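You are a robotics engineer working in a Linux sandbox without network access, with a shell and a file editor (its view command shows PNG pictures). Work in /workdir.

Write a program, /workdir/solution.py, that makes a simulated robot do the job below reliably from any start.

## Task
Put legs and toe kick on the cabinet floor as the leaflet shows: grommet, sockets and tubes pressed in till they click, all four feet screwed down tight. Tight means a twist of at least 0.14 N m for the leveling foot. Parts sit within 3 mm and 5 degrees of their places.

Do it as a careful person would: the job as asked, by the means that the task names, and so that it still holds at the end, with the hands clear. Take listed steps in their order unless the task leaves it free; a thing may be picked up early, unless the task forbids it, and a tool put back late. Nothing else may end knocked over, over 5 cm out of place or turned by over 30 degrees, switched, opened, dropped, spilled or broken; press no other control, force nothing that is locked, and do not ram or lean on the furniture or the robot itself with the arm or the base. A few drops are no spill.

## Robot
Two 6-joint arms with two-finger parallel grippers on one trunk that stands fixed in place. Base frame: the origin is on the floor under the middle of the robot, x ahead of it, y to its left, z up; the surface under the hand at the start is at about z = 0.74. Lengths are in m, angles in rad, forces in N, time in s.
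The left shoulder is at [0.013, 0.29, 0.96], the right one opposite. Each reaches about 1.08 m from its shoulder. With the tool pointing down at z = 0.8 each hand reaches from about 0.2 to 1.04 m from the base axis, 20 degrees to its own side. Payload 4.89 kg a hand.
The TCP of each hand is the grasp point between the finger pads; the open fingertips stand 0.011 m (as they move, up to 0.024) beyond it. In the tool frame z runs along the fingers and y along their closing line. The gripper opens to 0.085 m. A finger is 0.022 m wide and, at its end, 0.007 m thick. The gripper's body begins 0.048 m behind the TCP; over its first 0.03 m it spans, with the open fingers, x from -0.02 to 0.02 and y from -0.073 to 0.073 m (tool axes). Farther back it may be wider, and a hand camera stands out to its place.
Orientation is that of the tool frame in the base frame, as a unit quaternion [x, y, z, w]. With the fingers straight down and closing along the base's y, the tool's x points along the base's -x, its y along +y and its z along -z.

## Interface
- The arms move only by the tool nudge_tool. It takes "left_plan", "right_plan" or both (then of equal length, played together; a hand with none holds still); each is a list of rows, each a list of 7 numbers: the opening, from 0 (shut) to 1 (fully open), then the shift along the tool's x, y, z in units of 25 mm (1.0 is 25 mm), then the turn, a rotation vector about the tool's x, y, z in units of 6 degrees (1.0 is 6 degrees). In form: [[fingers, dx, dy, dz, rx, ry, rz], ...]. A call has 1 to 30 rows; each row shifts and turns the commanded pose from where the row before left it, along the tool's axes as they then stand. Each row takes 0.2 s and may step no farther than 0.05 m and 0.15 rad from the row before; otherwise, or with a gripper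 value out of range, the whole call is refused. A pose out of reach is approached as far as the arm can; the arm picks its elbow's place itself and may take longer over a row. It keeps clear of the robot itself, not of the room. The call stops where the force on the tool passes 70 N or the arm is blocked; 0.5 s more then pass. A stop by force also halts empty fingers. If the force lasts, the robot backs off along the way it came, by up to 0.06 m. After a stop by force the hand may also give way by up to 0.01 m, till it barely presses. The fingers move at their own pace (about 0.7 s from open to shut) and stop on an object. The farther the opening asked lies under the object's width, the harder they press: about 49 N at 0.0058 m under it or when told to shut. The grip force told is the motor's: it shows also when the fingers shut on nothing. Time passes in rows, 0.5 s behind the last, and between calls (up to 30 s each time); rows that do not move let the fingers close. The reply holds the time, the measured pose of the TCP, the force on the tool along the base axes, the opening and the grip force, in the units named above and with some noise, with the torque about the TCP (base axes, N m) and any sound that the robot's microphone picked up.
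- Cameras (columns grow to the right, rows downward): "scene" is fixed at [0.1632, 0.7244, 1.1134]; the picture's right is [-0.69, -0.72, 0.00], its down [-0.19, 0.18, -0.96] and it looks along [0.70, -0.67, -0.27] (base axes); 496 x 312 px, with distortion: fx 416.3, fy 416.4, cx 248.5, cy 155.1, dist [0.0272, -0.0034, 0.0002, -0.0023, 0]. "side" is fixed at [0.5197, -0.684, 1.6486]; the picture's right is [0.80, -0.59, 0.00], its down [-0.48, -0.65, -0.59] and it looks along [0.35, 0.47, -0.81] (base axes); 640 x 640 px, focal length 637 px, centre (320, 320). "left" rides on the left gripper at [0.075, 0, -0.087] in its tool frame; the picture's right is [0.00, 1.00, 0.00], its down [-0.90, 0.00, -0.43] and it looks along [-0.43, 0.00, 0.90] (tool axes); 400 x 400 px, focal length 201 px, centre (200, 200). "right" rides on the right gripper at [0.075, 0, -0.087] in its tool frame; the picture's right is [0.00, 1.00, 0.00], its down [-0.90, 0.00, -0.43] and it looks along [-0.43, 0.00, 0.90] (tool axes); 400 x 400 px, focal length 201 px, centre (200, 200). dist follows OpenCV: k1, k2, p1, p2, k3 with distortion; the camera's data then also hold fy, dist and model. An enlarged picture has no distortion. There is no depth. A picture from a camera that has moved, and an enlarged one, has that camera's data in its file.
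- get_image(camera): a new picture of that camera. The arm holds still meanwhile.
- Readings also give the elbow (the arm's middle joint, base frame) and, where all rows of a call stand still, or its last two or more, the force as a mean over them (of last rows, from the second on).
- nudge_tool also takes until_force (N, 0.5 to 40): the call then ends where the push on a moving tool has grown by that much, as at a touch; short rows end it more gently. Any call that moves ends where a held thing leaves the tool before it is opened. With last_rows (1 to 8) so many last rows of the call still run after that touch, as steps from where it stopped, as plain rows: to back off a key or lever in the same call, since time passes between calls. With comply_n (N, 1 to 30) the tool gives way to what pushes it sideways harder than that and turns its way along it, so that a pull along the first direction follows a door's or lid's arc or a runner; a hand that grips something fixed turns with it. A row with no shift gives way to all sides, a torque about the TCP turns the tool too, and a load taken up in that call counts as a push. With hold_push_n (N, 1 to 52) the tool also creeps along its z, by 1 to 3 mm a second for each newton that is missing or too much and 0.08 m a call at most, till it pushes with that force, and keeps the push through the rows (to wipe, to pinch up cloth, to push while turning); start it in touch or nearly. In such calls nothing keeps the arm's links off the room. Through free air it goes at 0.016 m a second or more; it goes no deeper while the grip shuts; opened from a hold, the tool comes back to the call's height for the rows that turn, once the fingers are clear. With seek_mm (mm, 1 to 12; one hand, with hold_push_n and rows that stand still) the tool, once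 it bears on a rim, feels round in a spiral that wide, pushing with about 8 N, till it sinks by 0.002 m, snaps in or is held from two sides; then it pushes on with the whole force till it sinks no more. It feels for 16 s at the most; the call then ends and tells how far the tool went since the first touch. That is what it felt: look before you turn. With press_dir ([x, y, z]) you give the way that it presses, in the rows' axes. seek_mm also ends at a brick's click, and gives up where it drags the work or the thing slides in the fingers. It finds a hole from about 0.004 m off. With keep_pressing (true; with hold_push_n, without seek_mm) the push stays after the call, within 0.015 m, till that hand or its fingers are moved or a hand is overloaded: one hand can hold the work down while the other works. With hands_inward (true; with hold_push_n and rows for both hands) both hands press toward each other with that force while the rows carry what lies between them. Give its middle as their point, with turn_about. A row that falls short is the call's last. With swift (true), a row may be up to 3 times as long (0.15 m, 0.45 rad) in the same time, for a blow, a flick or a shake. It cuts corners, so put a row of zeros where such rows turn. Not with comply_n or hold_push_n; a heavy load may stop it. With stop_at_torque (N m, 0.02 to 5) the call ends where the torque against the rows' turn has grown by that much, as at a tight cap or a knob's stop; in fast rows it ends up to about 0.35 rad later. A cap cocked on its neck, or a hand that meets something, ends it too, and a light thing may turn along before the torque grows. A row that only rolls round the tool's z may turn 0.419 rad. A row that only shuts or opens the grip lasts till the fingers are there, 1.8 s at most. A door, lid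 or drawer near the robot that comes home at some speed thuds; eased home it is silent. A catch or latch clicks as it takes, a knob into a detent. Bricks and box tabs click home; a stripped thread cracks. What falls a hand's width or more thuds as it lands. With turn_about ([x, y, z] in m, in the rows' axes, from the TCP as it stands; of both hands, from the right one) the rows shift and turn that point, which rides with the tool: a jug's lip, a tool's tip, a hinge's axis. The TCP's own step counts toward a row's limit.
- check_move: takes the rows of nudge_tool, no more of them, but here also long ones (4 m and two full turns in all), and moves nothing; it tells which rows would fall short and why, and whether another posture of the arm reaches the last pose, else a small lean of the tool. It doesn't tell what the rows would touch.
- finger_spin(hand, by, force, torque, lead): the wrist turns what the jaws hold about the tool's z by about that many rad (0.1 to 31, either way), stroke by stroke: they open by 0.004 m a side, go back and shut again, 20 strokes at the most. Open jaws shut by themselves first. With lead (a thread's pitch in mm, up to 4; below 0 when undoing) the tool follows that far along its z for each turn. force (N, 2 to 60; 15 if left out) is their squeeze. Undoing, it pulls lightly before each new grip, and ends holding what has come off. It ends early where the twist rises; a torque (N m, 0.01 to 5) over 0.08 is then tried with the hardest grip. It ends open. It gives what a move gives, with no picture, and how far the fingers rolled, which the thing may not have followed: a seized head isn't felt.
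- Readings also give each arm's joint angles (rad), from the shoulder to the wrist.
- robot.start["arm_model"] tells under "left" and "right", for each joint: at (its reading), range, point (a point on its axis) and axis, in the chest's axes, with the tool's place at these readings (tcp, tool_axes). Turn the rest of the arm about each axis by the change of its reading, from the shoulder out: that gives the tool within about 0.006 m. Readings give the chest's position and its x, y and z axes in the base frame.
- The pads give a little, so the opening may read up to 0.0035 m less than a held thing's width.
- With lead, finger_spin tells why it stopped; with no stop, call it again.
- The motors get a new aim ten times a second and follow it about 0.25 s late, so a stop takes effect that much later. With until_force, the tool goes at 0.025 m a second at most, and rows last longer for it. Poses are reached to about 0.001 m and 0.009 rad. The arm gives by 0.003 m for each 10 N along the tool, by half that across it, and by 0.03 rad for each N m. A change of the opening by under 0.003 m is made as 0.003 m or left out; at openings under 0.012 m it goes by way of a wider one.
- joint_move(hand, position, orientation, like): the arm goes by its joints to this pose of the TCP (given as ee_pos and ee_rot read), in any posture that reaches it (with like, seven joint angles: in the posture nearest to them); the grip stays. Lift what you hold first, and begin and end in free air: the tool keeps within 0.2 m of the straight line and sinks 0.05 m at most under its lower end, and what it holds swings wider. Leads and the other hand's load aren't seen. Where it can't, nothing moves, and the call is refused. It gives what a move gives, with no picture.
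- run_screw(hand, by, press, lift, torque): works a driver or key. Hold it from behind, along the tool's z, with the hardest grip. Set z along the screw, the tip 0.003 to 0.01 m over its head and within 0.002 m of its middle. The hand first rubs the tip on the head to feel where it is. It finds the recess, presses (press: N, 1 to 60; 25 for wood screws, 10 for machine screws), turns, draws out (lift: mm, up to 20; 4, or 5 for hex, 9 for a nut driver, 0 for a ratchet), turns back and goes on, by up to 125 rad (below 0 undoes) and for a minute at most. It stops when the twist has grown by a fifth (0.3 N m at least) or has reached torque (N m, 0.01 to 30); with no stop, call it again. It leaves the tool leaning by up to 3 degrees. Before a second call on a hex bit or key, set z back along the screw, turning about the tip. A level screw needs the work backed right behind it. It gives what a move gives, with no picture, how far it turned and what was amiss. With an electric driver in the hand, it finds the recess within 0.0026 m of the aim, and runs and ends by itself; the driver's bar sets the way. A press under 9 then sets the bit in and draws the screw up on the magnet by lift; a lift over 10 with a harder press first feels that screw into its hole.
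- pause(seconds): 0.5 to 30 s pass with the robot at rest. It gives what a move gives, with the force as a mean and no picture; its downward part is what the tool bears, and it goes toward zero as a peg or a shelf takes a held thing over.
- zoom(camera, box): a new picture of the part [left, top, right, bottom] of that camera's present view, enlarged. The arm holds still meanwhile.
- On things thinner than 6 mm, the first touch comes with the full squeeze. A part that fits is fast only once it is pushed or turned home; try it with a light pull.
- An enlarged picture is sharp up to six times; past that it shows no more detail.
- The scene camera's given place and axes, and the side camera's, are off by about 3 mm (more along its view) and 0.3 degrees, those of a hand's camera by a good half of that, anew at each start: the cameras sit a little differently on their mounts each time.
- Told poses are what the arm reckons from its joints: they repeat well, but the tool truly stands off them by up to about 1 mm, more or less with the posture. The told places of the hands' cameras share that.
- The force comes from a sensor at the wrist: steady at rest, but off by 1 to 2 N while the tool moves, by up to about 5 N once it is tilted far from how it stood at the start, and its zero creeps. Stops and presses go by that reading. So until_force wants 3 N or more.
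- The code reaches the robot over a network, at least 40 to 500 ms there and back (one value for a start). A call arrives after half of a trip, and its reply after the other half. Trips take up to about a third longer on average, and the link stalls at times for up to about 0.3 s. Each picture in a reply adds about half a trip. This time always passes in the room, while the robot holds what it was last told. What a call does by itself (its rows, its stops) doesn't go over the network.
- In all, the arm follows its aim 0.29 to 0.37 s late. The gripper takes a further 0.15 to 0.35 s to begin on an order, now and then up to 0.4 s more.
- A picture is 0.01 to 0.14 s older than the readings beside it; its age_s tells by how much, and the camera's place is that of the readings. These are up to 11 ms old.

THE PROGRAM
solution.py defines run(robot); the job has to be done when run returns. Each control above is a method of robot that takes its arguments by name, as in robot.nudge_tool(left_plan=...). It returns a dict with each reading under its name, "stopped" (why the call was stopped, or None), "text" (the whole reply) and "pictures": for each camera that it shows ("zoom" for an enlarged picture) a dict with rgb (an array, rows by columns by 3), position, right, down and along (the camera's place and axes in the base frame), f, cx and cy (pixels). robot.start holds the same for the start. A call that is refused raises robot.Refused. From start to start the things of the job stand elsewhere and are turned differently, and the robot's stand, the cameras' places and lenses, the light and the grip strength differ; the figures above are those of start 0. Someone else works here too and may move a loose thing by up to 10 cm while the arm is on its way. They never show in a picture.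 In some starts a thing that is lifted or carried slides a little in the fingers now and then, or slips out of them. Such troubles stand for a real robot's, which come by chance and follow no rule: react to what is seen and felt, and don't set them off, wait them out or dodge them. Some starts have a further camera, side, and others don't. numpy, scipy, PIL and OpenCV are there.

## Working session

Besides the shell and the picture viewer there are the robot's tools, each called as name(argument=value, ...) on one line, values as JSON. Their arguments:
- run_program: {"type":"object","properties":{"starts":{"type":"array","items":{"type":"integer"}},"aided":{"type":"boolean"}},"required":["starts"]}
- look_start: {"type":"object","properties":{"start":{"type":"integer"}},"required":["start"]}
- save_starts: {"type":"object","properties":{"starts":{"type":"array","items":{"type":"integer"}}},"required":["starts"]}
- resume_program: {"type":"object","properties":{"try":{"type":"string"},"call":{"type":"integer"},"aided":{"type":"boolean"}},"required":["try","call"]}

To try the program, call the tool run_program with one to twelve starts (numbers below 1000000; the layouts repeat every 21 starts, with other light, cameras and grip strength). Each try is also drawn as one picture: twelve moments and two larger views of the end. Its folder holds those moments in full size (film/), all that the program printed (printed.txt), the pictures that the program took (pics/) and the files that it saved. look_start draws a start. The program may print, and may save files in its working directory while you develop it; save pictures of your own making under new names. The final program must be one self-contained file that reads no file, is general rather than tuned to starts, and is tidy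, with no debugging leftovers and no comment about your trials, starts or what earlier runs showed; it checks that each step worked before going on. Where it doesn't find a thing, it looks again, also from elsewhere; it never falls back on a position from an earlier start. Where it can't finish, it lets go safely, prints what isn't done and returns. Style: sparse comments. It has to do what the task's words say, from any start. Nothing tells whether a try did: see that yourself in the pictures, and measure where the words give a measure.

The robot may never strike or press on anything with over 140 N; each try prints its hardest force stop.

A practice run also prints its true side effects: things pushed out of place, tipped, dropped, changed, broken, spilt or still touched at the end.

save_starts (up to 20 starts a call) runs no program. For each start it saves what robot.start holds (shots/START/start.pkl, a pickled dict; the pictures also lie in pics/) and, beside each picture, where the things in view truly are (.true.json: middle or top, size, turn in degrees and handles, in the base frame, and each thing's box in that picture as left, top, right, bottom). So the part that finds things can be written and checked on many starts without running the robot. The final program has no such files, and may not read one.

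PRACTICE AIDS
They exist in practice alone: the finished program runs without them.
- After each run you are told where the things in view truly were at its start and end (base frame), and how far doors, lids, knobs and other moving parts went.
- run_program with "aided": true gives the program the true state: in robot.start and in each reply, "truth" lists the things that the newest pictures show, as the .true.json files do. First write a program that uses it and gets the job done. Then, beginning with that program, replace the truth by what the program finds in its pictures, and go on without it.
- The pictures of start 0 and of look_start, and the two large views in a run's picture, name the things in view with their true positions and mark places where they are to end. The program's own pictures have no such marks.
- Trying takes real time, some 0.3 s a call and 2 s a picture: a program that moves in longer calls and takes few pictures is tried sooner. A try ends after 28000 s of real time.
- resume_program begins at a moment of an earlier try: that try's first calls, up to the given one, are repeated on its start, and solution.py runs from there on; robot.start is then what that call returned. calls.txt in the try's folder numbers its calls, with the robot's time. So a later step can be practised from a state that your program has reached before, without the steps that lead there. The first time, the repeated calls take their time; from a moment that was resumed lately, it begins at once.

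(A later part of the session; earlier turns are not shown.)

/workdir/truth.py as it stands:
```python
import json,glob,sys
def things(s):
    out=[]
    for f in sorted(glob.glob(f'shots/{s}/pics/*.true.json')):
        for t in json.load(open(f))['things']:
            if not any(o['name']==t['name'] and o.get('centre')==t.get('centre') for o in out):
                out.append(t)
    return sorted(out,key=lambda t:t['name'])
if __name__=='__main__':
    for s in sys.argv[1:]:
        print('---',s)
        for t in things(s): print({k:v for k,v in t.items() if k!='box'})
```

```bash
cd /workdir; python3 -c "
from truth import things
import numpy as np
for s in list(range(23))+[42,1000,1001]:
    T=things(s)
    g=lambda n:[t for t in T if t['name']==n]
    print(s,'panel',[(t['centre'],t['yaw'],t['size']) for t in g('cabinet floor panel')],'kick',[(t['centre'][:2],t['yaw']) for t in g('toe kick board')], 'gr',[t['centre'][:2] for t in g('pipe grommet')], set(t['name'] for t in T)-{'cabinet floor panel','toe kick board','pipe grommet','leg socket','leg tube','leveling foot','slotted rest'})
    print('    S',[t['centre'][:2] for t in g('leg socket')],'F',[t['centre'][:2] for t in g('leveling foot')])
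    print('    T',[t['centre'][:2]+[t['yaw'],t['tilt']] for t in g('leg tube')])
"
cat > solution.py <<'EOF'
import numpy as np
def run(robot):
    print(robot.start['truth'] if 'truth' in robot.start else None)
    r=robot.zoom(camera='side',box=[280,40,530,290])
    print(r['text'], {k:v for k,v in r['pictures']['zoom'].items() if k!='rgb'}, r['pictures']['zoom']['rgb'].shape)
    for b in ([300,60,410,170],[390,100,500,210],[280,140,390,250],[360,190,470,300]):
        robot.zoom(camera='side',box=b)
    robot.zoom(camera='side',box=[300,330,420,450])
    robot.zoom(camera='side',box=[300,440,420,560])
    robot.zoom(camera='scene',box=[130,160,330,260])
    robot.zoom(camera='scene',box=[60,200,190,290])
    r=robot.zoom(camera='right',box=[150,140,310,300])
    print(r['text'], {k:v for k,v in r['pictures']['zoom'].items() if k!='rgb'}, r['pictures']['zoom']['rgb'].shape)
    r=robot.zoom(camera='right',box=[0,0,400,400])
    print(r['text'], {k:v for k,v in r['pictures']['zoom'].items() if k!='rgb'}, r['pictures']['zoom']['rgb'].shape)
    r=robot.nudge_tool(right_plan=[[1,0,0,-1,0,0,0]])
    print(r['text'], list(r), list(r['pictures']))
    r=robot.check_move(right_plan=[[1,-30,0,0,0,0,0]])
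    print(r)
    r=robot.pause(seconds=0.5)
    print(r)
EOF
```

```text
0 panel [([0.825, -0.05, 0.749], -90.0, [0.32, 0.239, 0.018])] kick [([0.805, 0.221], 0.0)] gr [[0.695, -0.471]] set()
    S [[0.644, -0.297], [1.062, -0.386], [0.802, -0.317], [0.811, -0.46]] F [[0.875, 0.453], [0.652, 0.103], [0.846, 0.313], [0.746, 0.402]]
    T [[1.019, -0.507, 105.0, 90], [0.717, -0.356, -83.0, 90], [0.911, -0.456, -147.0, 90], [0.912, -0.318, 87.0, 90]]
1 panel [([0.825, -0.05, 0.749], -90.0, [0.32, 0.239, 0.018])] kick [([0.877, 0.244], -1.0)] gr [[0.831, -0.573]] set()
    S [[0.744, -0.551], [0.656, -0.05], [0.842, -0.285], [1.031, -0.433]] F [[0.656, 0.071], [0.674, 0.438], [0.893, 0.34], [0.665, 0.277]]
    T [[0.713, -0.284, 20.0, 90], [0.906, -0.459, -70.0, 90], [0.68, -0.423, 175.0, 90], [0.798, -0.395, -139.0, 90]]
2 panel [([0.875, 0.0, 0.749], -90.0, [0.32, 0.239, 0.018])] kick [([0.903, 0.248], -2.0)] gr [[1.064, -0.345]] set()
    S [[0.98, -0.257], [0.702, -0.019], [0.802, -0.248], [0.889, -0.267]] F [[0.702, 0.119], [0.762, 0.365], [0.757, 0.474], [0.95, 0.409]]
    T [[0.678, -0.122, 30.0, 90], [0.712, -0.229, -48.0, 90], [0.942, -0.417, -32.0, 90], [0.77, -0.476, -122.0, 90]]
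3 panel [] kick [([0.866, 0.195], -5.0)] gr [[0.982, -0.49]] set()
    S [[0.72, -0.316], [0.705, -0.16], [0.913, -0.263], [0.819, -0.289]] F [[0.736, 0.415], [0.778, 0.311], [0.893, 0.301], [1.064, 0.358]]
    T [[0.772, -0.451, -172.0, 90], [0.926, -0.36, -80.0, 90], [0.834, -0.577, -52.0, 90], [0.848, -0.385, 39.0, 90]]
4 panel [] kick [([0.856, 0.253], -2.0)] gr [[0.924, -0.507]] set()
    S [[0.662, -0.428], [0.81, -0.271], [0.703, -0.126], [0.891, -0.343]] F [[0.806, 0.498], [0.704, 0.347], [0.985, 0.345], [0.975, 0.508]]
    T [[0.681, -0.317, 105.0, 90], [0.761, -0.352, -22.0, 90], [0.771, -0.403, -36.0, 90], [0.929, -0.245, 138.0, 90]]
5 panel [] kick [([0.882, 0.197], 4.0)] gr [[0.721, -0.49]] set()
    S [[0.946, -0.506], [0.856, -0.285], [0.964, -0.262], [0.709, -0.236]] F [[0.872, 0.462], [0.751, 0.446], [0.902, 0.301], [1.108, 0.347]]
    T [[0.819, -0.354, 179.0, 90], [1.088, -0.435, -45.0, 90], [0.974, -0.372, 32.0, 90], [0.825, -0.464, -101.0, 90]]
6 panel [([0.825, -0.05, 0.749], -90.0, [0.32, 0.239, 0.018])] kick [([0.803, 0.26], 1.0)] gr [[0.972, -0.375]] set()
    S [[0.645, 0.008], [0.686, -0.263], [0.665, -0.465], [0.999, -0.288]] F [[0.656, 0.416], [0.818, 0.384], [0.924, 0.427], [1.099, 0.37]]
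    T [[0.797, -0.251, -5.0, 90], [0.677, -0.357, -62.0, 90], [1.128, -0.391, -39.0, 90], [0.847, -0.353, 36.0, 90]]
7 panel [] kick [([0.777, 0.312], -9.0)] gr [[0.651, -0.318]] set()
    S [[0.654, -0.219], [0.771, -0.328], [0.879, -0.309], [1.002, -0.387]] F [[0.741, 0.422], [0.632, 0.106], [1.002, 0.21], [0.958, 0.517]]
    T [[0.737, -0.447, -67.0, 90], [0.814, -0.204, 172.0, 90], [0.981, -0.187, 85.0, 90], [0.959, -0.539, 149.0, 90]]
8 panel [] kick [([0.802, 0.241], 5.0)] gr [[0.886, -0.259]] set()
    S [[0.862, -0.364], [0.652, -0.086], [0.715, -0.264], [0.967, -0.403]] F [[0.64, 0.366], [0.775, 0.342], [0.758, 0.448], [1.059, 0.249]]
    T [[0.662, -0.369, 9.0, 90], [0.785, -0.354, 94.0, 90], [0.649, -0.511, 95.0, 90], [0.827, -0.468, 140.0, 90]]
9 panel [] kick [([0.805, 0.321], 0.0)] gr [[0.953, -0.269]] set()
    S [[0.643, -0.089], [0.65, 0.035], [0.841, -0.315], [0.695, -0.396]] F [[0.915, 0.522], [0.762, 0.43], [0.881, 0.413], [0.657, 0.51]]
    T [[0.811, -0.388, 175.0, 90], [0.68, -0.285, 154.0, 90], [0.838, -0.174, 45.0, 90], [1.048, -0.43, 156.0, 90]]
10 panel [([0.825, -0.1, 0.749], -90.0, [0.32, 0.239, 0.018])] kick [([0.797, 0.146], -7.0)] gr [[0.975, -0.469]] set()
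    S [[0.755, -0.515], [0.7, -0.336], [0.65, -0.234], [0.904, -0.313]] F [[0.822, 0.373], [0.94, 0.304], [0.77, 0.249], [1.013, 0.237]]
    T [[0.651, -0.134, 33.0, 90], [0.673, -0.476, -106.0, 90], [0.973, -0.581, -143.0, 90], [0.842, -0.406, 167.0, 90]]
11 panel [([0.825, 0.05, 0.749], -90.0, [0.32, 0.239, 0.018])] kick [([0.814, 0.332], 10.0)] gr [[0.788, -0.271]] set()
    S [[0.649, -0.192], [0.752, -0.183], [0.952, -0.281], [0.941, -0.193]] F [[0.65, 0.093], [0.726, 0.535], [0.651, 0.211], [1.079, 0.399]]
    T [[0.766, -0.429, -158.0, 90], [0.912, -0.489, 179.0, 90], [0.667, -0.4, -165.0, 90], [0.675, -0.335, 86.0, 90]]
12 panel [([0.825, -0.05, 0.749], -90.0, [0.32, 0.239, 0.018])] kick [([0.783, 0.193], 4.0)] gr [[0.817, -0.543]] set()
    S [[0.638, -0.223], [0.804, -0.339], [0.937, -0.449], [1.073, -0.374]] F [[0.651, 0.32], [0.839, 0.426], [0.87, 0.32], [1.043, 0.314]]
    T [[0.7, -0.538, 13.0, 90], [0.677, -0.323, 59.0, 90], [1.054, -0.299, -9.0, 90], [0.839, -0.465, 158.0, 90]]
13 panel [([0.825, -0.05, 0.749], -90.0, [0.32, 0.239, 0.018])] kick [([0.781, 0.199], 4.0)] gr [[0.835, -0.386]] set()
    S [[0.64, -0.447], [0.665, -0.264], [0.859, -0.285], [1.016, -0.238]] F [[0.94, 0.381], [0.855, 0.319], [0.842, 0.445], [1.004, 0.26]]
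    T [[0.736, -0.512, 126.0, 90], [0.921, -0.472, -35.0, 90], [0.616, -0.324, -174.0, 90], [0.944, -0.366, 10.0, 90]]
14 panel [([0.825, -0.05, 0.749], -90.0, [0.32, 0.239, 0.018])] kick [([0.798, 0.194], 4.0)] gr [[0.777, -0.516]] set()
    S [[0.915, -0.315], [0.691, -0.286], [0.648, -0.153], [1.01, -0.284]] F [[0.631, 0.317], [0.826, 0.306], [0.73, 0.422], [0.988, 0.392]]
    T [[0.803, -0.285, -8.0, 90], [0.639, -0.357, -171.0, 90], [0.956, -0.409, -87.0, 90], [0.74, -0.418, -79.0, 90]]
15 panel [([0.825, 0.0, 0.749], -90.0, [0.32, 0.239, 0.018])] kick [([0.791, 0.3], 6.0)] gr [[0.669, -0.503]] set()
    S [[0.826, -0.411], [0.64, -0.405], [0.826, -0.274], [1.062, -0.292]] F [[0.743, 0.544], [0.797, 0.456], [1.049, 0.388], [0.964, 0.493]]
    T [[0.725, -0.301, -110.0, 90], [0.661, 0.037, 123.0, 90], [1.0, -0.128, 76.0, 90], [0.95, -0.363, -148.0, 90]]
16 panel [] kick [([0.835, 0.255], 10.0)] gr [[0.679, -0.215]] set()
    S [[0.859, -0.342], [0.651, -0.128], [0.644, 0.048], [0.975, -0.217]] F [[0.839, 0.454], [0.666, 0.479], [0.742, 0.388], [1.02, 0.456]]
    T [[0.636, -0.397, 7.0, 90], [0.941, -0.454, -77.0, 90], [0.811, -0.456, 36.0, 90], [0.989, -0.104, -108.0, 90]]
17 panel [] kick [([0.825, 0.208], 16.0)] gr [[0.994, -0.37]] set()
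    S [[0.728, -0.397], [0.866, -0.352], [0.8, -0.476], [0.698, -0.498]] F [[0.647, 0.415], [1.058, 0.305], [0.766, 0.355], [0.891, 0.428]]
    T [[0.656, -0.381, -87.0, 90], [0.771, -0.307, 161.0, 90], [0.899, -0.463, -92.0, 90], [0.661, -0.298, 12.0, 90]]
18 panel [([0.826, 0.05, 0.749], -90.0, [0.32, 0.239, 0.018])] kick [([0.81, 0.287], 2.0)] gr [[0.662, -0.289]] set()
    S [[0.632, -0.204], [0.841, -0.186], [0.743, -0.278], [1.019, -0.259]] F [[0.65, 0.2], [0.732, 0.393], [0.822, 0.431], [0.902, 0.445]]
    T [[0.75, -0.38, 163.0, 90], [0.952, -0.401, -176.0, 90], [0.874, -0.314, -173.0, 90], [0.978, -0.167, 162.0, 90]]
19 panel [] kick [([0.804, 0.203], 1.0)] gr [[0.676, -0.514]] set()
    S [[0.981, -0.404], [0.683, -0.3], [0.632, -0.091], [0.837, -0.562]] F [[0.949, 0.42], [0.687, 0.297], [0.787, 0.313], [1.019, 0.314]]
    T [[0.738, -0.421, -30.0, 90], [0.812, -0.289, 41.0, 90], [0.839, -0.406, 91.0, 90], [0.942, -0.303, 20.0, 90]]
20 panel [([0.825, 0.05, 0.749], -90.0, [0.32, 0.239, 0.018])] kick [([0.801, 0.294], -3.0)] gr [[0.996, -0.155]] set()
    S [[0.649, -0.18], [0.767, -0.356], [0.653, -0.102], [1.073, -0.259]] F [[0.69, 0.384], [0.964, 0.429], [0.768, 0.492], [0.986, 0.549]]
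    T [[0.775, -0.506, -47.0, 90], [0.785, -0.206, 146.0, 90], [0.892, -0.225, -94.0, 90], [0.972, -0.366, -172.0, 90]]
21 panel [([0.825, -0.05, 0.749], -90.0, [0.32, 0.239, 0.018])] kick [([0.805, 0.221], 0.0)] gr [[0.694, -0.472]] set()
    S [[0.644, -0.297], [1.061, -0.386], [0.801, -0.317], [0.811, -0.461]] F [[0.875, 0.453], [0.652, 0.103], [0.846, 0.313], [0.746, 0.402]]
    T [[1.019, -0.508, 105.0, 90], [0.717, -0.356, -83.0, 90], [0.911, -0.457, -147.0, 90], [0.912, -0.318, 87.0, 90]]
22 panel [([0.825, -0.05, 0.749], -90.0, [0.32, 0.239, 0.018])] kick [([0.877, 0.244], -1.0)] gr [[0.831, -0.573]] set()
    S [[0.744, -0.551], [0.656, -0.05], [0.842, -0.285], [1.031, -0.433]] F [[0.656, 0.071], [0.674, 0.438], [0.893, 0.34], [0.665, 0.277]]
    T [[0.713, -0.284, 20.0, 90], [0.906, -0.459, -70.0, 90], [0.68, -0.423, 175.0, 90], [0.798, -0.395, -139.0, 90]]
42 panel [([0.825, -0.05, 0.749], -90.0, [0.32, 0.239, 0.018])] kick [([0.805, 0.221], 0.0)] gr [[0.695, -0.471]] set()
    S [[0.644, -0.297], [1.062, -0.386], [0.802, -0.317], [0.811, -0.46]] F [[0.875, 0.453], [0.652, 0.103], [0.846, 0.313], [0.746, 0.402]]
    T [[1.019, -0.507, 105.0, 90], [0.717, -0.356, -83.0, 90], [0.911, -0.456, -147.0, 90], [0.912, -0.318, 87.0, 90]]
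1000 panel [([0.825, -0.05, 0.749], -90.0, [0.32, 0.239, 0.018])] kick [([0.781, 0.199], 4.0)] gr [[0.835, -0.386]] set()
    S [[0.64, -0.447], [0.665, -0.264], [0.859, -0.285], [1.016, -0.238]] F [[0.94, 0.381], [0.855, 0.319], [0.842, 0.445], [1.004, 0.26]]
    T [[0.736, -0.512, 126.0, 90], [0.921, -0.472, -35.0, 90], [0.616, -0.324, -174.0, 90], [0.944, -0.366, 10.0, 90]]
1001 panel [] kick [([0.798, 0.195], 4.0)] gr [[0.777, -0.515]] set()
    S [[0.915, -0.314], [0.692, -0.286], [0.648, -0.153], [1.01, -0.283]] F [[0.631, 0.317], [0.826, 0.306], [0.73, 0.422], [0.987, 0.393]]
    T [[0.804, -0.285, -8.0, 90], [0.64, -0.356, -171.0, 90], [0.956, -0.408, -87.0, 90], [0.74, -0.417, -79.0, 90]]
```

run_program(starts=[0], aided=true)

```text
start 0: the program ran to its end; ended at 5 s after 14 calls; force stops 0; side effects: none; picture: runs/003_start0/film.png
truly, at the start (base frame, m): toe kick board middle [0.805, 0.221, 0.785], turned 0.0 degrees; pipe grommet middle [0.695, -0.471, 0.751], turned 176.0 degrees; leg socket middle [0.644, -0.297, 0.759], turned -22.0 degrees; leg socket middle [1.062, -0.386, 0.759], turned 106.0 degrees; leg socket middle [0.802, -0.317, 0.759], turned 146.0 degrees; leg socket middle [0.811, -0.46, 0.759], turned 140.0 degrees; leg tube middle [1.019, -0.507, 0.755], turned 105.0 degrees; leg tube middle [0.717, -0.356, 0.755], turned -83.0 degrees; leg tube middle [0.911, -0.456, 0.755], turned -147.0 degrees; leg tube middle [0.912, -0.318, 0.755], turned 87.0 degrees; leveling foot middle [0.875, 0.453, 0.758], turned -41.0 degrees; leveling foot middle [0.652, 0.103, 0.758], turned -12.0 degrees; leveling foot middle [0.846, 0.313, 0.758], turned 47.0 degrees; leveling foot middle [0.746, 0.402, 0.758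], turned -103.0 degrees; slotted rest middle [0.805, 0.195, 0.754], turned 0.0 degrees; cabinet floor panel middle [0.825, -0.05, 0.749], turned -90.0 degrees
truly, at the end (base frame, m): toe kick board middle [0.805, 0.221, 0.785], turned 0.0 degrees; pipe grommet middle [0.695, -0.471, 0.751], turned 176.0 degrees; leg socket middle [0.644, -0.297, 0.759], turned -22.0 degrees; leg socket middle [1.062, -0.386, 0.759], turned 106.0 degrees; leg socket middle [0.802, -0.317, 0.759], turned 146.0 degrees; leg socket middle [0.811, -0.46, 0.759], turned 140.0 degrees; leg tube middle [1.019, -0.507, 0.755], turned 105.0 degrees; leg tube middle [0.717, -0.356, 0.755], turned -83.0 degrees; leg tube middle [0.911, -0.456, 0.755], turned -147.0 degrees; leg tube middle [0.912, -0.318, 0.755], turned 87.0 degrees; leveling foot middle [0.875, 0.453, 0.758], turned -41.0 degrees; leveling foot middle [0.652, 0.103, 0.758], turned -12.0 degrees; leveling foot middle [0.846, 0.313, 0.758], turned 47.0 degrees; leveling foot middle [0.746, 0.402, 0.758], turned -103.0 degrees; slotted rest middle [0.805, 0.195, 0.754], turned 0.0 degrees; cabinet floor panel middle [0.825, -0.05, 0.749], turned -90.0 degrees
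 0.19, 0.0, 1.719, 1.909, 1.571, -0.253], 'right_elbow': [0.14, -0.4329, 1.377], 'chest position': [0.0, 0.0001, 0.9601], 'chest axes': [[1.0, 0.0, 0.0], [0.0, 1.0, 0.0], [0.0, 0.0, 1.0]], 'truth': [{'name': 'toe kick board', 'centre': [0.805, 0.221, 0.785], 'size': [0.32, 0.068, 0.075], 'yaw': 0.0, 'tilt': 0, 'foot_top_z': [0.748, 0.823]}, {'name': 'pipe grommet', 'centre': [0.695, -0.471, 0.751], 'size': [0.05, 0.05, 0.022], 'yaw': 176.0, 'tilt': 0, 'foot_top_z': [0.74, 0.762]}, {'name': 'leg socket', 'centre': [0.644, -0.297, 0.759], 'size': [0.054, 0.054, 0.039], 'yaw': -22.0, 'tilt': 0, 'foot_top_z': [0.74, 0.779]}, {'name': 'leg socket', 'centre': [1.062, -0.386, 0.759], 'size': [0.054, 0.054, 0.039], 'yaw': 106.0, 'tilt': 0, 'foot_top_z': [0.74, 0.779]}, {'name': 'leg socket', 'centre': [0.802, -0.317, 0.759], 'size': [0.054, 0.054, 0.039], 'yaw': 146.0, 'tilt': 0, 'foot_top_z': [0.74, 0.779]}, {'name': 'leg socket', 'centre': [0.811, -0.46, 0.759], 'size': [0.054, 0.054, 0.039], 'yaw': 140.0, 'tilt': 0, 'foot_top_z': [0.74, 0.779]}, {'name': 'leg tube', 'centre': [1.019, -0.507, 0.755], 'size': [0.03, 0.03, 0.088], 'yaw': 105.0, 'tilt': 90, 'foot_top_z': [0.74, 0.77]}, {'name': 'leg tube', 'centre': [0.717, -0.356, 0.755], 'size': [0.03, 0.03, 0.088], 'yaw': -83.0, 'tilt': 90, 'foot_top_z': [0.74, 0.77]}, {'name': 'leg tube', 'centre': [0.911, -0.456, 0.755], 'size': [0.03, 0.03, 0.088], 'yaw': -147.0, 'tilt': 90, 'foot_top_z': [0.74, 0.77]}, {'name': 'leg tube', 'centre': [0.912, -0.318, 0.755], 'size': [0.03, 0.03, 0.088], 'yaw': 87.0, 'tilt': 90, 'foot_top_z': [0.74, 0.77]}, {'name': 'leveling foot', 'centre': [0.875, 0.453, 0.758], 'size': [0.054, 0.054, 0.036], 'yaw': -41.0, 'tilt': 0, 'foot_top_z': [0.74, 0.776]}, {'name': 'leveling foot', 'centre': [0.652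, 0.103, 0.758], 'size': [0.054, 0.054, 0.036], 'yaw': -12.0, 'tilt': 0, 'foot_top_z': [0.74, 0.776]}, {'name': 'leveling foot', 'centre': [0.846, 0.313, 0.758], 'size': [0.054, 0.054, 0.036], 'yaw': 47.0, 'tilt': 0, 'foot_top_z': [0.74, 0.776]}, {'name': 'leveling foot', 'centre': [0.746, 0.402, 0.758], 'size': [0.054, 0.054, 0.036], 'yaw': -103.0, 'tilt': 0, 'foot_top_z': [0.74, 0.776]}, {'name': 'slotted rest', 'centre': [0.805, 0.195, 0.754], 'size': [0.18, 0.06, 0.028], 'yaw': 0.0, 'tilt': 0, 'foot_top_z': [0.74, 0.768]}, {'name': 'cabinet floor panel', 'centre': [0.825, -0.05, 0.749], 'size': [0.32, 0.239, 0.018], 'yaw': -90.0, 'tilt': 0, 'foot_top_z': [0.74, 0.758]}], 'pictures': {}}
```

```bash
cd /workdir; ls -R runs/003_start0; cut -c1-900 runs/003_start0/printed.txt | grep -v '^left_\|^right_\|^chest'; cat runs/003_start0/calls.txt
```

```text
runs/003_start0:
calls.txt
film
film.png
pics
printed.txt
solution.py

runs/003_start0/film:
00_0s.png
01_0s.png
02_0s.png
03_0s.png
04_0s.png
05_0s.png
06_5s.png
07_5s.png
08_5s.png
09_5s.png
10_5s.png
11_5s.png

runs/003_start0/pics:
000_left.json
000_left.png
000_right.json
000_right.png
000_scene.json
000_scene.png
000_side.json
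000_side.png
001_zoom.json
001_zoom.png
002_zoom.json
002_zoom.png
003_zoom.json
003_zoom.png
004_zoom.json
004_zoom.png
005_zoom.json
005_zoom.png
006_zoom.json
006_zoom.png
007_zoom.json
007_zoom.png
008_zoom.json
008_zoom.png
009_zoom.json
009_zoom.png
010_zoom.json
010_zoom.png
011_zoom.json
011_zoom.png
[{'name': 'toe kick board', 'centre': [0.805, 0.221, 0.785], 'size': [0.32, 0.068, 0.075], 'yaw': 0.0, 'tilt': 0, 'foot_top_z': [0.748, 0.823]}, {'name': 'pipe grommet', 'centre': [0.695, -0.471, 0.751], 'size': [0.05, 0.05, 0.022], 'yaw': 176.0, 'tilt': 0, 'foot_top_z': [0.74, 0.762]}, {'name': 'leg socket', 'centre': [0.644, -0.297, 0.759], 'size': [0.054, 0.054, 0.039], 'yaw': -22.0, 'tilt': 0, 'foot_top_z': [0.74, 0.779]}, {'name': 'leg socket', 'centre': [1.062, -0.386, 0.759], 'size': [0.054, 0.054, 0.039], 'yaw': 106.0, 'tilt': 0, 'foot_top_z': [0.74, 0.779]}, {'name': 'leg socket', 'centre': [0.802, -0.317, 0.759], 'size': [0.054, 0.054, 0.039], 'yaw': 146.0, 'tilt': 0, 'foot_top_z': [0.74, 0.779]}, {'name': 'leg socket', 'centre': [0.811, -0.46, 0.759], 'size': [0.054, 0.054, 0.039], 'yaw': 140.0, 'tilt': 0, 'foot_top_z': [0.74, 0.779]}, {'name': 'leg tube', 'centre': [1.019, -0
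2.56 times; it has an f, cx and cy of its own {'position': array([ 0.5197, -0.684 ,  1.6486]), 'right': array([ 0.8045, -0.594 ,  0.    ]), 'down': array([-0.4816, -0.6524, -0.5852]), 'along': array([ 0.3476,  0.4708, -0.8109]), 'f': 1630.0, 'cx': 102.4, 'cy': 716.8, 'age_s': 0.113} (640, 640, 3)
2.50 times; it has an f, cx and cy of its own {'position': array([ 0.5511, -0.4287,  1.068 ]), 'right': array([-1.1e-03,  1.0e+00,  7.0e-04]), 'down': array([9.029e-01, 7.000e-04, 4.297e-01]), 'along': array([ 0.4297,  0.0011, -0.9029]), 'f': 502.0, 'cx': 125.0, 'cy': 150.0, 'age_s': 0.034} (400, 400, 3)
1.00 times; it has an f, cx and cy of its own {'position': array([ 0.5511, -0.4287,  1.068 ]), 'right': array([-1.1e-03,  1.0e+00,  6.0e-04]), 'down': array([9.029e-01, 7.000e-04, 4.297e-01]), 'along': array([ 0.4297,  0.001 , -0.9029]), 'f': 200.8, 'cx': 200.0, 'cy': 200.0, 'age_s': 0.044} (400, 400, 3)
time_s: 3.4
right joints allow a turn about the tool's z of: [3.316, -2.793]
{'stopped': None, 'text': 'right hand would fall short: row 1 (row 1: joint 3 at its end (1 is at the shoulder); short by 0.44 m and 0.0 rad; no clear posture reaches the last pose from here)', 'right hand would fall short': 'row 1 (row 1: joint 3 at its end (1 is at the shoulder); short by 0.44 m and 0.0 rad; no clear posture reaches the last pose from here)', 'truth': [{'name': 'toe kick board', 'centre': [0.805, 0.221, 0.785], 'size': [0.32, 0.068, 0.075], 'yaw': 0.0, 'tilt': 0, 'foot_top_z': [0.748, 0.823]}, {'name': 'pipe grommet', 'centre': [0.695, -0.471, 0.751], 'size': [0.05, 0.05, 0.022], 'yaw': 176.0, 'tilt': 0, 'foot_top_z': [0.74, 0.762]}, {'name': 'leg socket', 'centre': [0.644, -0.297, 0.759], 'size': [0.054, 0.054, 0.039], 'yaw': -22.0, 'tilt': 0, 'foot_top_z': [0.74, 0.779]}, {'name': 'leg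 socket', 'centre': [1.062, -0.386, 0.759], 'size': [0.054, 0.054, 0.039], 'yaw': 1
{'stopped': None, 'text': 'time_s: 4.7\nleft_ee_pos: [0.552, 0.0983, 1.0351]\nleft_ee_rot: [0.0, 1.0, 0.0, 0.0]\nleft_contact_force: [-0.1, -0.1, 0.1]\nleft_mean force: [-0.14, -0.17, -0.06]\nleft_moment: [0.02, -0.01, 0.01]\nleft_gripper_width: 0.0853\nleft_grasp_force: 0.1\nleft_joint angles: [0.349, 0.22, 0.0, 1.602, 1.824, 1.571, 0.349]\nleft_elbow: [0.145, 0.3819, 1.3749]\nright_ee_pos: [0.6257, -0.4281, 1.0045]\nright_ee_rot: [0.0, 1.0, 0.001, 0.0]\nright_contact_force: [-0.1, -0.2, -0.5]\nright_mean force: [0.02, -0.5, -0.72]\nright_moment: [0.04, -0.01, -0.01]\nright_gripper_width: 0.0853\nright_grasp_force: 0.1\nright_joint angles: [-0.253, 0.19, 0.0, 1.719, 1.909, 1.571, -0.253]\nright_elbow: [0.14, -0.4329, 1.377]\nchest position: [0.0, 0.0001, 0.9601]\nchest axes: [[1.0, 0.0, 0.0], [0.0, 1.0, 0.0], [0.0, 0.0, 1.0]]', 'time_s': 4.7, 'left_ee_pos': [0.552, 0.0983, 1.0351], 'lef
1 0.1 s zoom
2 0.3 s zoom
3 0.6 s zoom
4 0.8 s zoom
5 1.0 s zoom
6 1.2 s zoom
7 1.4 s zoom
8 1.6 s zoom
9 1.9 s zoom
10 2.1 s zoom
11 2.3 s zoom
12 3.4 s nudge_tool
13 3.5 s check_move
14 4.7 s pause
```

```bash
cd /workdir; cat > mont.py <<'EOF'
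import cv2,sys,numpy as np
def mont(files,out,cols=3,size=None):
    ims=[cv2.imread(f) for f in files]
    if size: ims=[cv2.resize(i,(size,int(size*i.shape[0]/i.shape[1])),interpolation=cv2.INTER_AREA if size<i.shape[1] else cv2.INTER_CUBIC) for i in ims]
    h=max(i.shape[0] for i in ims); w=max(i.shape[1] for i in ims)
    rows=(len(ims)+cols-1)//cols
    M=np.zeros((rows*h,cols*w,3),np.uint8)
    for k,(i,f) in enumerate(zip(ims,files)):
        i=i.copy(); cv2.putText(i,f.split('/')[-1][:-4],(3,14),0,0.45,(0,0,255),1)
        M[k//cols*h:k//cols*h+i.shape[0],k%cols*w:k%cols*w+i.shape[1]]=i
    cv2.imwrite(out,M)
if __name__=='__main__':
    mont(sys.argv[4:],sys.argv[1],int(sys.argv[2]),int(sys.argv[3]) or None)
EOF
P=runs/003_start0/pics; python3 mont.py view/a.png 2 0 $P/00[2-5]_zoom.png; python3 mont.py view/b.png 3 0 $P/00[16789]_zoom.png $P/010_zoom.png; sed -n 5,28p runs/003_start0/printed.txt | cut -c1-600
```

```text
time_s: 3.4
left_ee_pos: [0.5519, 0.0983, 1.0351]
left_ee_rot: [0.0, 1.0, 0.0, 0.0]
left_contact_force: [-0.1, 0.2, -0.2]
left_moment: [-0.03, 0.0, 0.0]
left_gripper_width: 0.0853
left_grasp_force: 0.1
left_joint angles: [0.349, 0.22, 0.0, 1.602, 1.824, 1.571, 0.349]
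left_elbow: [0.145, 0.3819, 1.3749]
right_ee_pos: [0.6256, -0.428, 1.0045]
right_ee_rot: [0.0, 1.0, 0.001, 0.0]
right_contact_force: [0.0, -0.5, -0.6]
right_moment: [0.08, 0.01, -0.01]
right_gripper_width: 0.0853
right_grasp_force: 0.1
right_joint angles: [-0.253, 0.19, 0.0, 1.721, 1.909, 1.571, -0.253]
right_elbow: [0.1391, -0.4329, 1.377]
right joints allow a turn about the tool's z of: [3.316, -2.793]
chest position: [-0.0001, 0.0001, 0.9601]
chest axes: [[1.0, 0.0, 0.0001], [0.0, 1.0, 0.0], [-0.0001, 0.0, 1.0]] ['stopped', 'text', 'time_s', 'left_ee_pos', 'left_ee_rot', 'left_contact_force', 'left_moment', 'left_gripper_width', 'left_grasp_force', 'left_joint angles', 'left_elbow', 'right_ee_pos', 'right_ee_rot', 'right_contact_force', 'right_moment', 'right_gripper_width', 'right_grasp_force', 'right_joint angles', 'right_elbow', "right joints allow a turn about the tool's z of", 'chest position', 'chest axes', 'truth', 'pictures'] []
{'stopped': None, 'text': 'right hand would fall short: row 1 (row 1: joint 3 at its end (1 is at the shoulder); short by 0.44 m and 0.0 rad; no clear posture reaches the last pose from here)', 'right hand would fall short': 'row 1 (row 1: joint 3 at its end (1 is at the shoulder); short by 0.44 m and 0.0 rad; no clear posture reaches the last pose from here)', 'truth': [{'name': 'toe kick board', 'centre': [0.805, 0.221, 0.785], 'size': [0.32, 0.068, 0.075], 'yaw': 0.0, 'tilt': 0, 'foot_top_z': [0.748, 0.823]}, {'name': 'pipe grommet', 'centre': [0.695, -0.471, 0.751], 'size': [0.05, 0.05, 0.
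{'stopped': None, 'text': 'time_s: 4.7\nleft_ee_pos: [0.552, 0.0983, 1.0351]\nleft_ee_rot: [0.0, 1.0, 0.0, 0.0]\nleft_contact_force: [-0.1, -0.1, 0.1]\nleft_mean force: [-0.14, -0.17, -0.06]\nleft_moment: [0.02, -0.01, 0.01]\nleft_gripper_width: 0.0853\nleft_grasp_force: 0.1\nleft_joint angles: [0.349, 0.22, 0.0, 1.602, 1.824, 1.571, 0.349]\nleft_elbow: [0.145, 0.3819, 1.3749]\nright_ee_pos: [0.6257, -0.4281, 1.0045]\nright_ee_rot: [0.0, 1.0, 0.001, 0.0]\nright_contact_force: [-0.1, -0.2, -0.5]\nright_mean force: [0.02, -0.5, -0.72]\nright_moment: [0.04, -0.01, -0.01]\nright_gripper_width: 0.0
```

View /workdir/view/a.png

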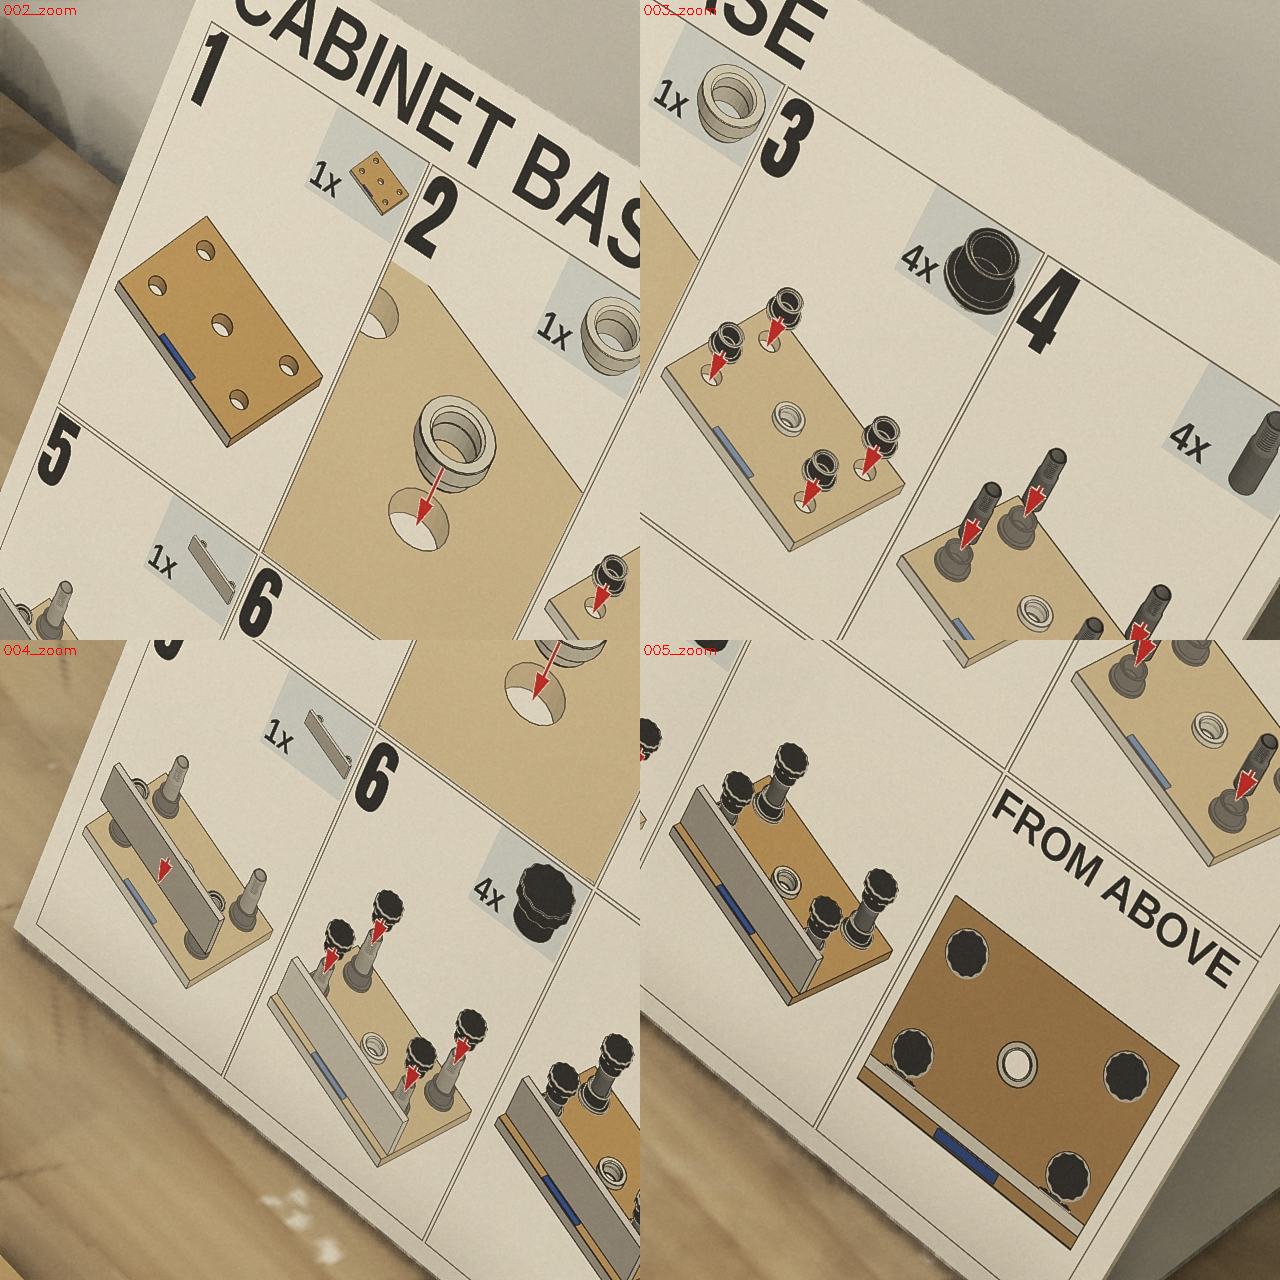

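View /workdir/view/b.png

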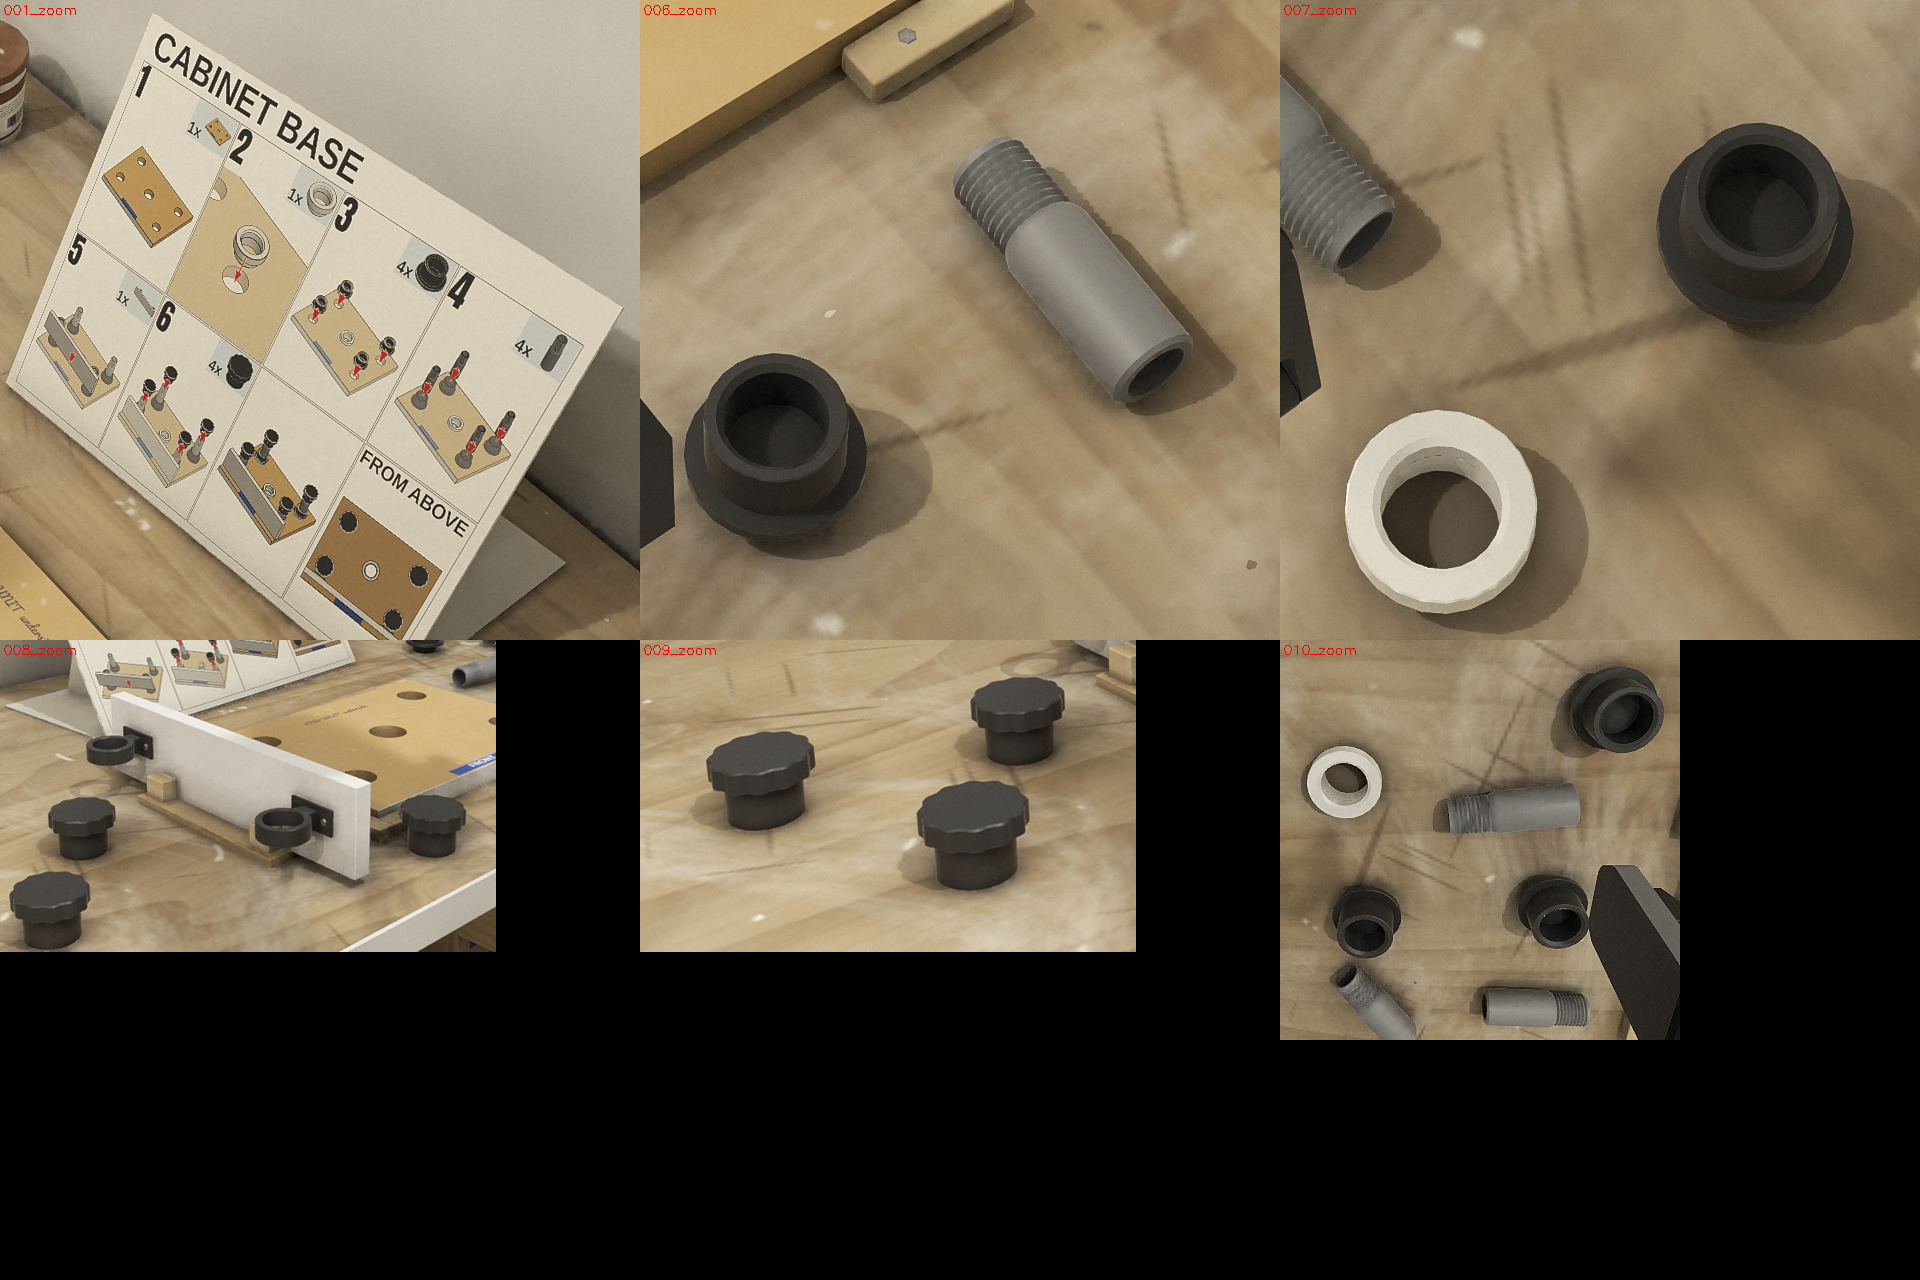

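```bash
cd /workdir; cat > explib.py <<'EOF'
import numpy as np, pickle
from scipy.spatial.transform import Rotation as Rot
np.set_printoptions(precision=4,suppress=True,linewidth=160)
def rv(v): return Rot.from_rotvec(v).as_matrix()
def vr(R): return Rot.from_matrix(R).as_rotvec()
DOWN=np.diag([-1.,1,-1])
def tool(yaw=0,tilt=0):
    return rv([0,0,np.radians(yaw)])@rv([0,-np.radians(tilt),0])@DOWN
class Bot:
    def __init__(s,robot):
        s.r=robot; s.last=robot.start; s.grip={'left':1.,'right':1.}; s.log=[]
    def call(s,name,**k):
        r=getattr(s.r,name)(**k)
        if 'left_ee_pos' in r: s.last=r
        return r
    def pose(s,h): return np.array(s.last[h+'_ee_pos']),Rot.from_quat(s.last[h+'_ee_rot']).as_matrix()
    def rows(s,h,p,R,step=0.04,turn=0.14):
        p0,R0=s.pose(h); w=vr(R0.T@R)
        n=int(max(1,np.ceil(np.linalg.norm(p-p0)/step),np.ceil(np.linalg.norm(w)/turn)))
        out=[];Rk=R0
        for i in range(n):
            out.append([s.grip[h],*(Rk.T@(p-p0)/n/0.025),*(w/n/np.radians(6))]); Rk=Rk@rv(w/n)
        return [[float(x) for x in r] for r in out]
    def move(s,h,p,R=None,step=0.04,quiet=False,**k):
        p=np.array(p,float); R=s.pose(h)[1] if R is None else R
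        rows=s.rows(h,p,R,step)
        for i in range(0,len(rows),30):
            r=s.call('nudge_tool',**{h+'_plan':rows[i:i+30]},**k)
            if r['stopped']: break
        p1,R1=s.pose(h)
        if not quiet: print('move',h,p,'err mm',((p1-p)*1000).round(1),'deg',np.degrees(vr(R1@R.T)).round(2),s.say(h))
        return r
    def say(s,h):
        r=s.last
        extra={k:v for k,v in r.items() if not k.startswith(('left_','right_','chest')) and k not in('text','truth','pictures','stopped','time_s','arm_model') and 'allow' not in k}
        return f"t={r['time_s']} F={r[h+'_contact_force']} M={r[h+'_moment']} w={r[h+'_gripper_width']} gf={r[h+'_grasp_force']} stop={r['stopped']} {extra}"
    def jaws(s,h,w,n=1):
        s.grip[h]=float(np.clip(w/0.085,0,1))
        r=s.call('nudge_tool',**{h+'_plan':[[s.grip[h],0,0,0,0,0,0]]*n})
        print('jaws',w,s.say(h))
        return r
    def zoom(s,cam,P=None,k=1,size=400):
        if P is None or k==1: box=[0,0,400,400]
        else:
            c=s.call('get_image',camera=cam)['pictures'][cam] if cam in('scene','side') and False else None
            if cam in('left','right'):
                p,R=s.pose(cam); d=R.T@(np.array(P)-p)-[0.075,0,-0.087]
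                u=200+200.8*d[1]/(d@[-0.431,0,0.9023]); v=200+200.8*(d@[-0.9023,0,-0.431])/(d@[-0.431,0,0.9023]); W=H=400
            else:
                c=s.r.start['pictures'][cam]; d=np.array(P)-c['position']; H,W=c['rgb'].shape[:2]
                u=c['cx']+c['f']*(d@c['right'])/(d@c['along']); v=c['cy']+c['f']*(d@c['down'])/(d@c['along'])
            a,b=W/k/2,H/k/2; u=np.clip(u,a,W-a); v=np.clip(v,b,H-b)
            box=[int(round(x)) for x in (u-a,v-b,u+a,v+b)]
        r=s.call('zoom',camera=cam,box=box)
        s.log.append(dict(cam=cam,pic=r['pictures']['zoom'],read={k:v for k,v in s.last.items() if k not in('pictures','text')},truth=r.get('truth')))
        return r
    def save(s): pickle.dump(s.log,open('log.pkl','wb'))
EOF
cat > exp1.py <<'EOF'
def run(robot):
    b=Bot(robot)
    b.move('left',[0.6,0.35,1.0],tool(0))
    b.move('right',[0.7,-0.3,1.0],tool(0))
    b.move('right',[0.85,-0.05,0.97],tool(0)); b.zoom('right')
    b.move('right',[0.80,-0.05,0.97],tool(0,25)); b.zoom('right')
    b.move('right',[0.825,-0.05,0.85],tool(0)); b.zoom('right'); b.zoom('right',[0.825,-0.05,0.758],4)
    b.move('right',[0.76,-0.165,0.82],tool(0)); b.zoom('right'); b.zoom('right',[0.76,-0.165,0.758],3)
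    b.move('right',[0.802,-0.317,0.9],tool(0)); b.zoom('right')
    b.move('right',[0.802,-0.317,0.83],tool(0)); b.zoom('right',[0.802,-0.317,0.77],3)
    b.move('right',[0.802,-0.317,0.778],tool(0))
    b.jaws('right',0.0); b.zoom('right')
    b.move('right',[0.802,-0.317,0.9],tool(0)); b.zoom('right',[0.802,-0.317,0.89],2)
    b.move('right',[0.6,-0.12,1.0],tool(0))
    b.move('left',[0.6,0.2,1.0],tool(-90,64.5))
    b.move('left',[0.6,0.0,1.03],tool(-90,64.5)); b.zoom('left'); b.zoom('left',[0.6,-0.12,0.985],5)
    b.move('left',[0.6,0.35,1.0],tool(0))
    b.move('right',[0.802,-0.317,0.9],tool(0))
    b.move('right',[0.802,-0.317,0.7785],tool(0)); b.jaws('right',0.085)
    b.move('right',[0.802,-0.317,0.9],tool(0))
    b.move('left',[0.8,0.25,1.0],tool(0)); b.zoom('left')
    b.move('left',[0.76,0.25,0.88],tool(0)); b.zoom('left'); b.zoom('left',[0.69,0.235,0.79],3)
    b.move('left',[0.8,0.45,0.9],tool(-90,30)); b.zoom('left');b.zoom('left',[0.69,0.235,0.79],4);b.zoom('left',[0.846,0.313,0.76],4)
    b.save()
EOF
cat explib.py exp1.py > solution.py
```

```text
(no output)
```

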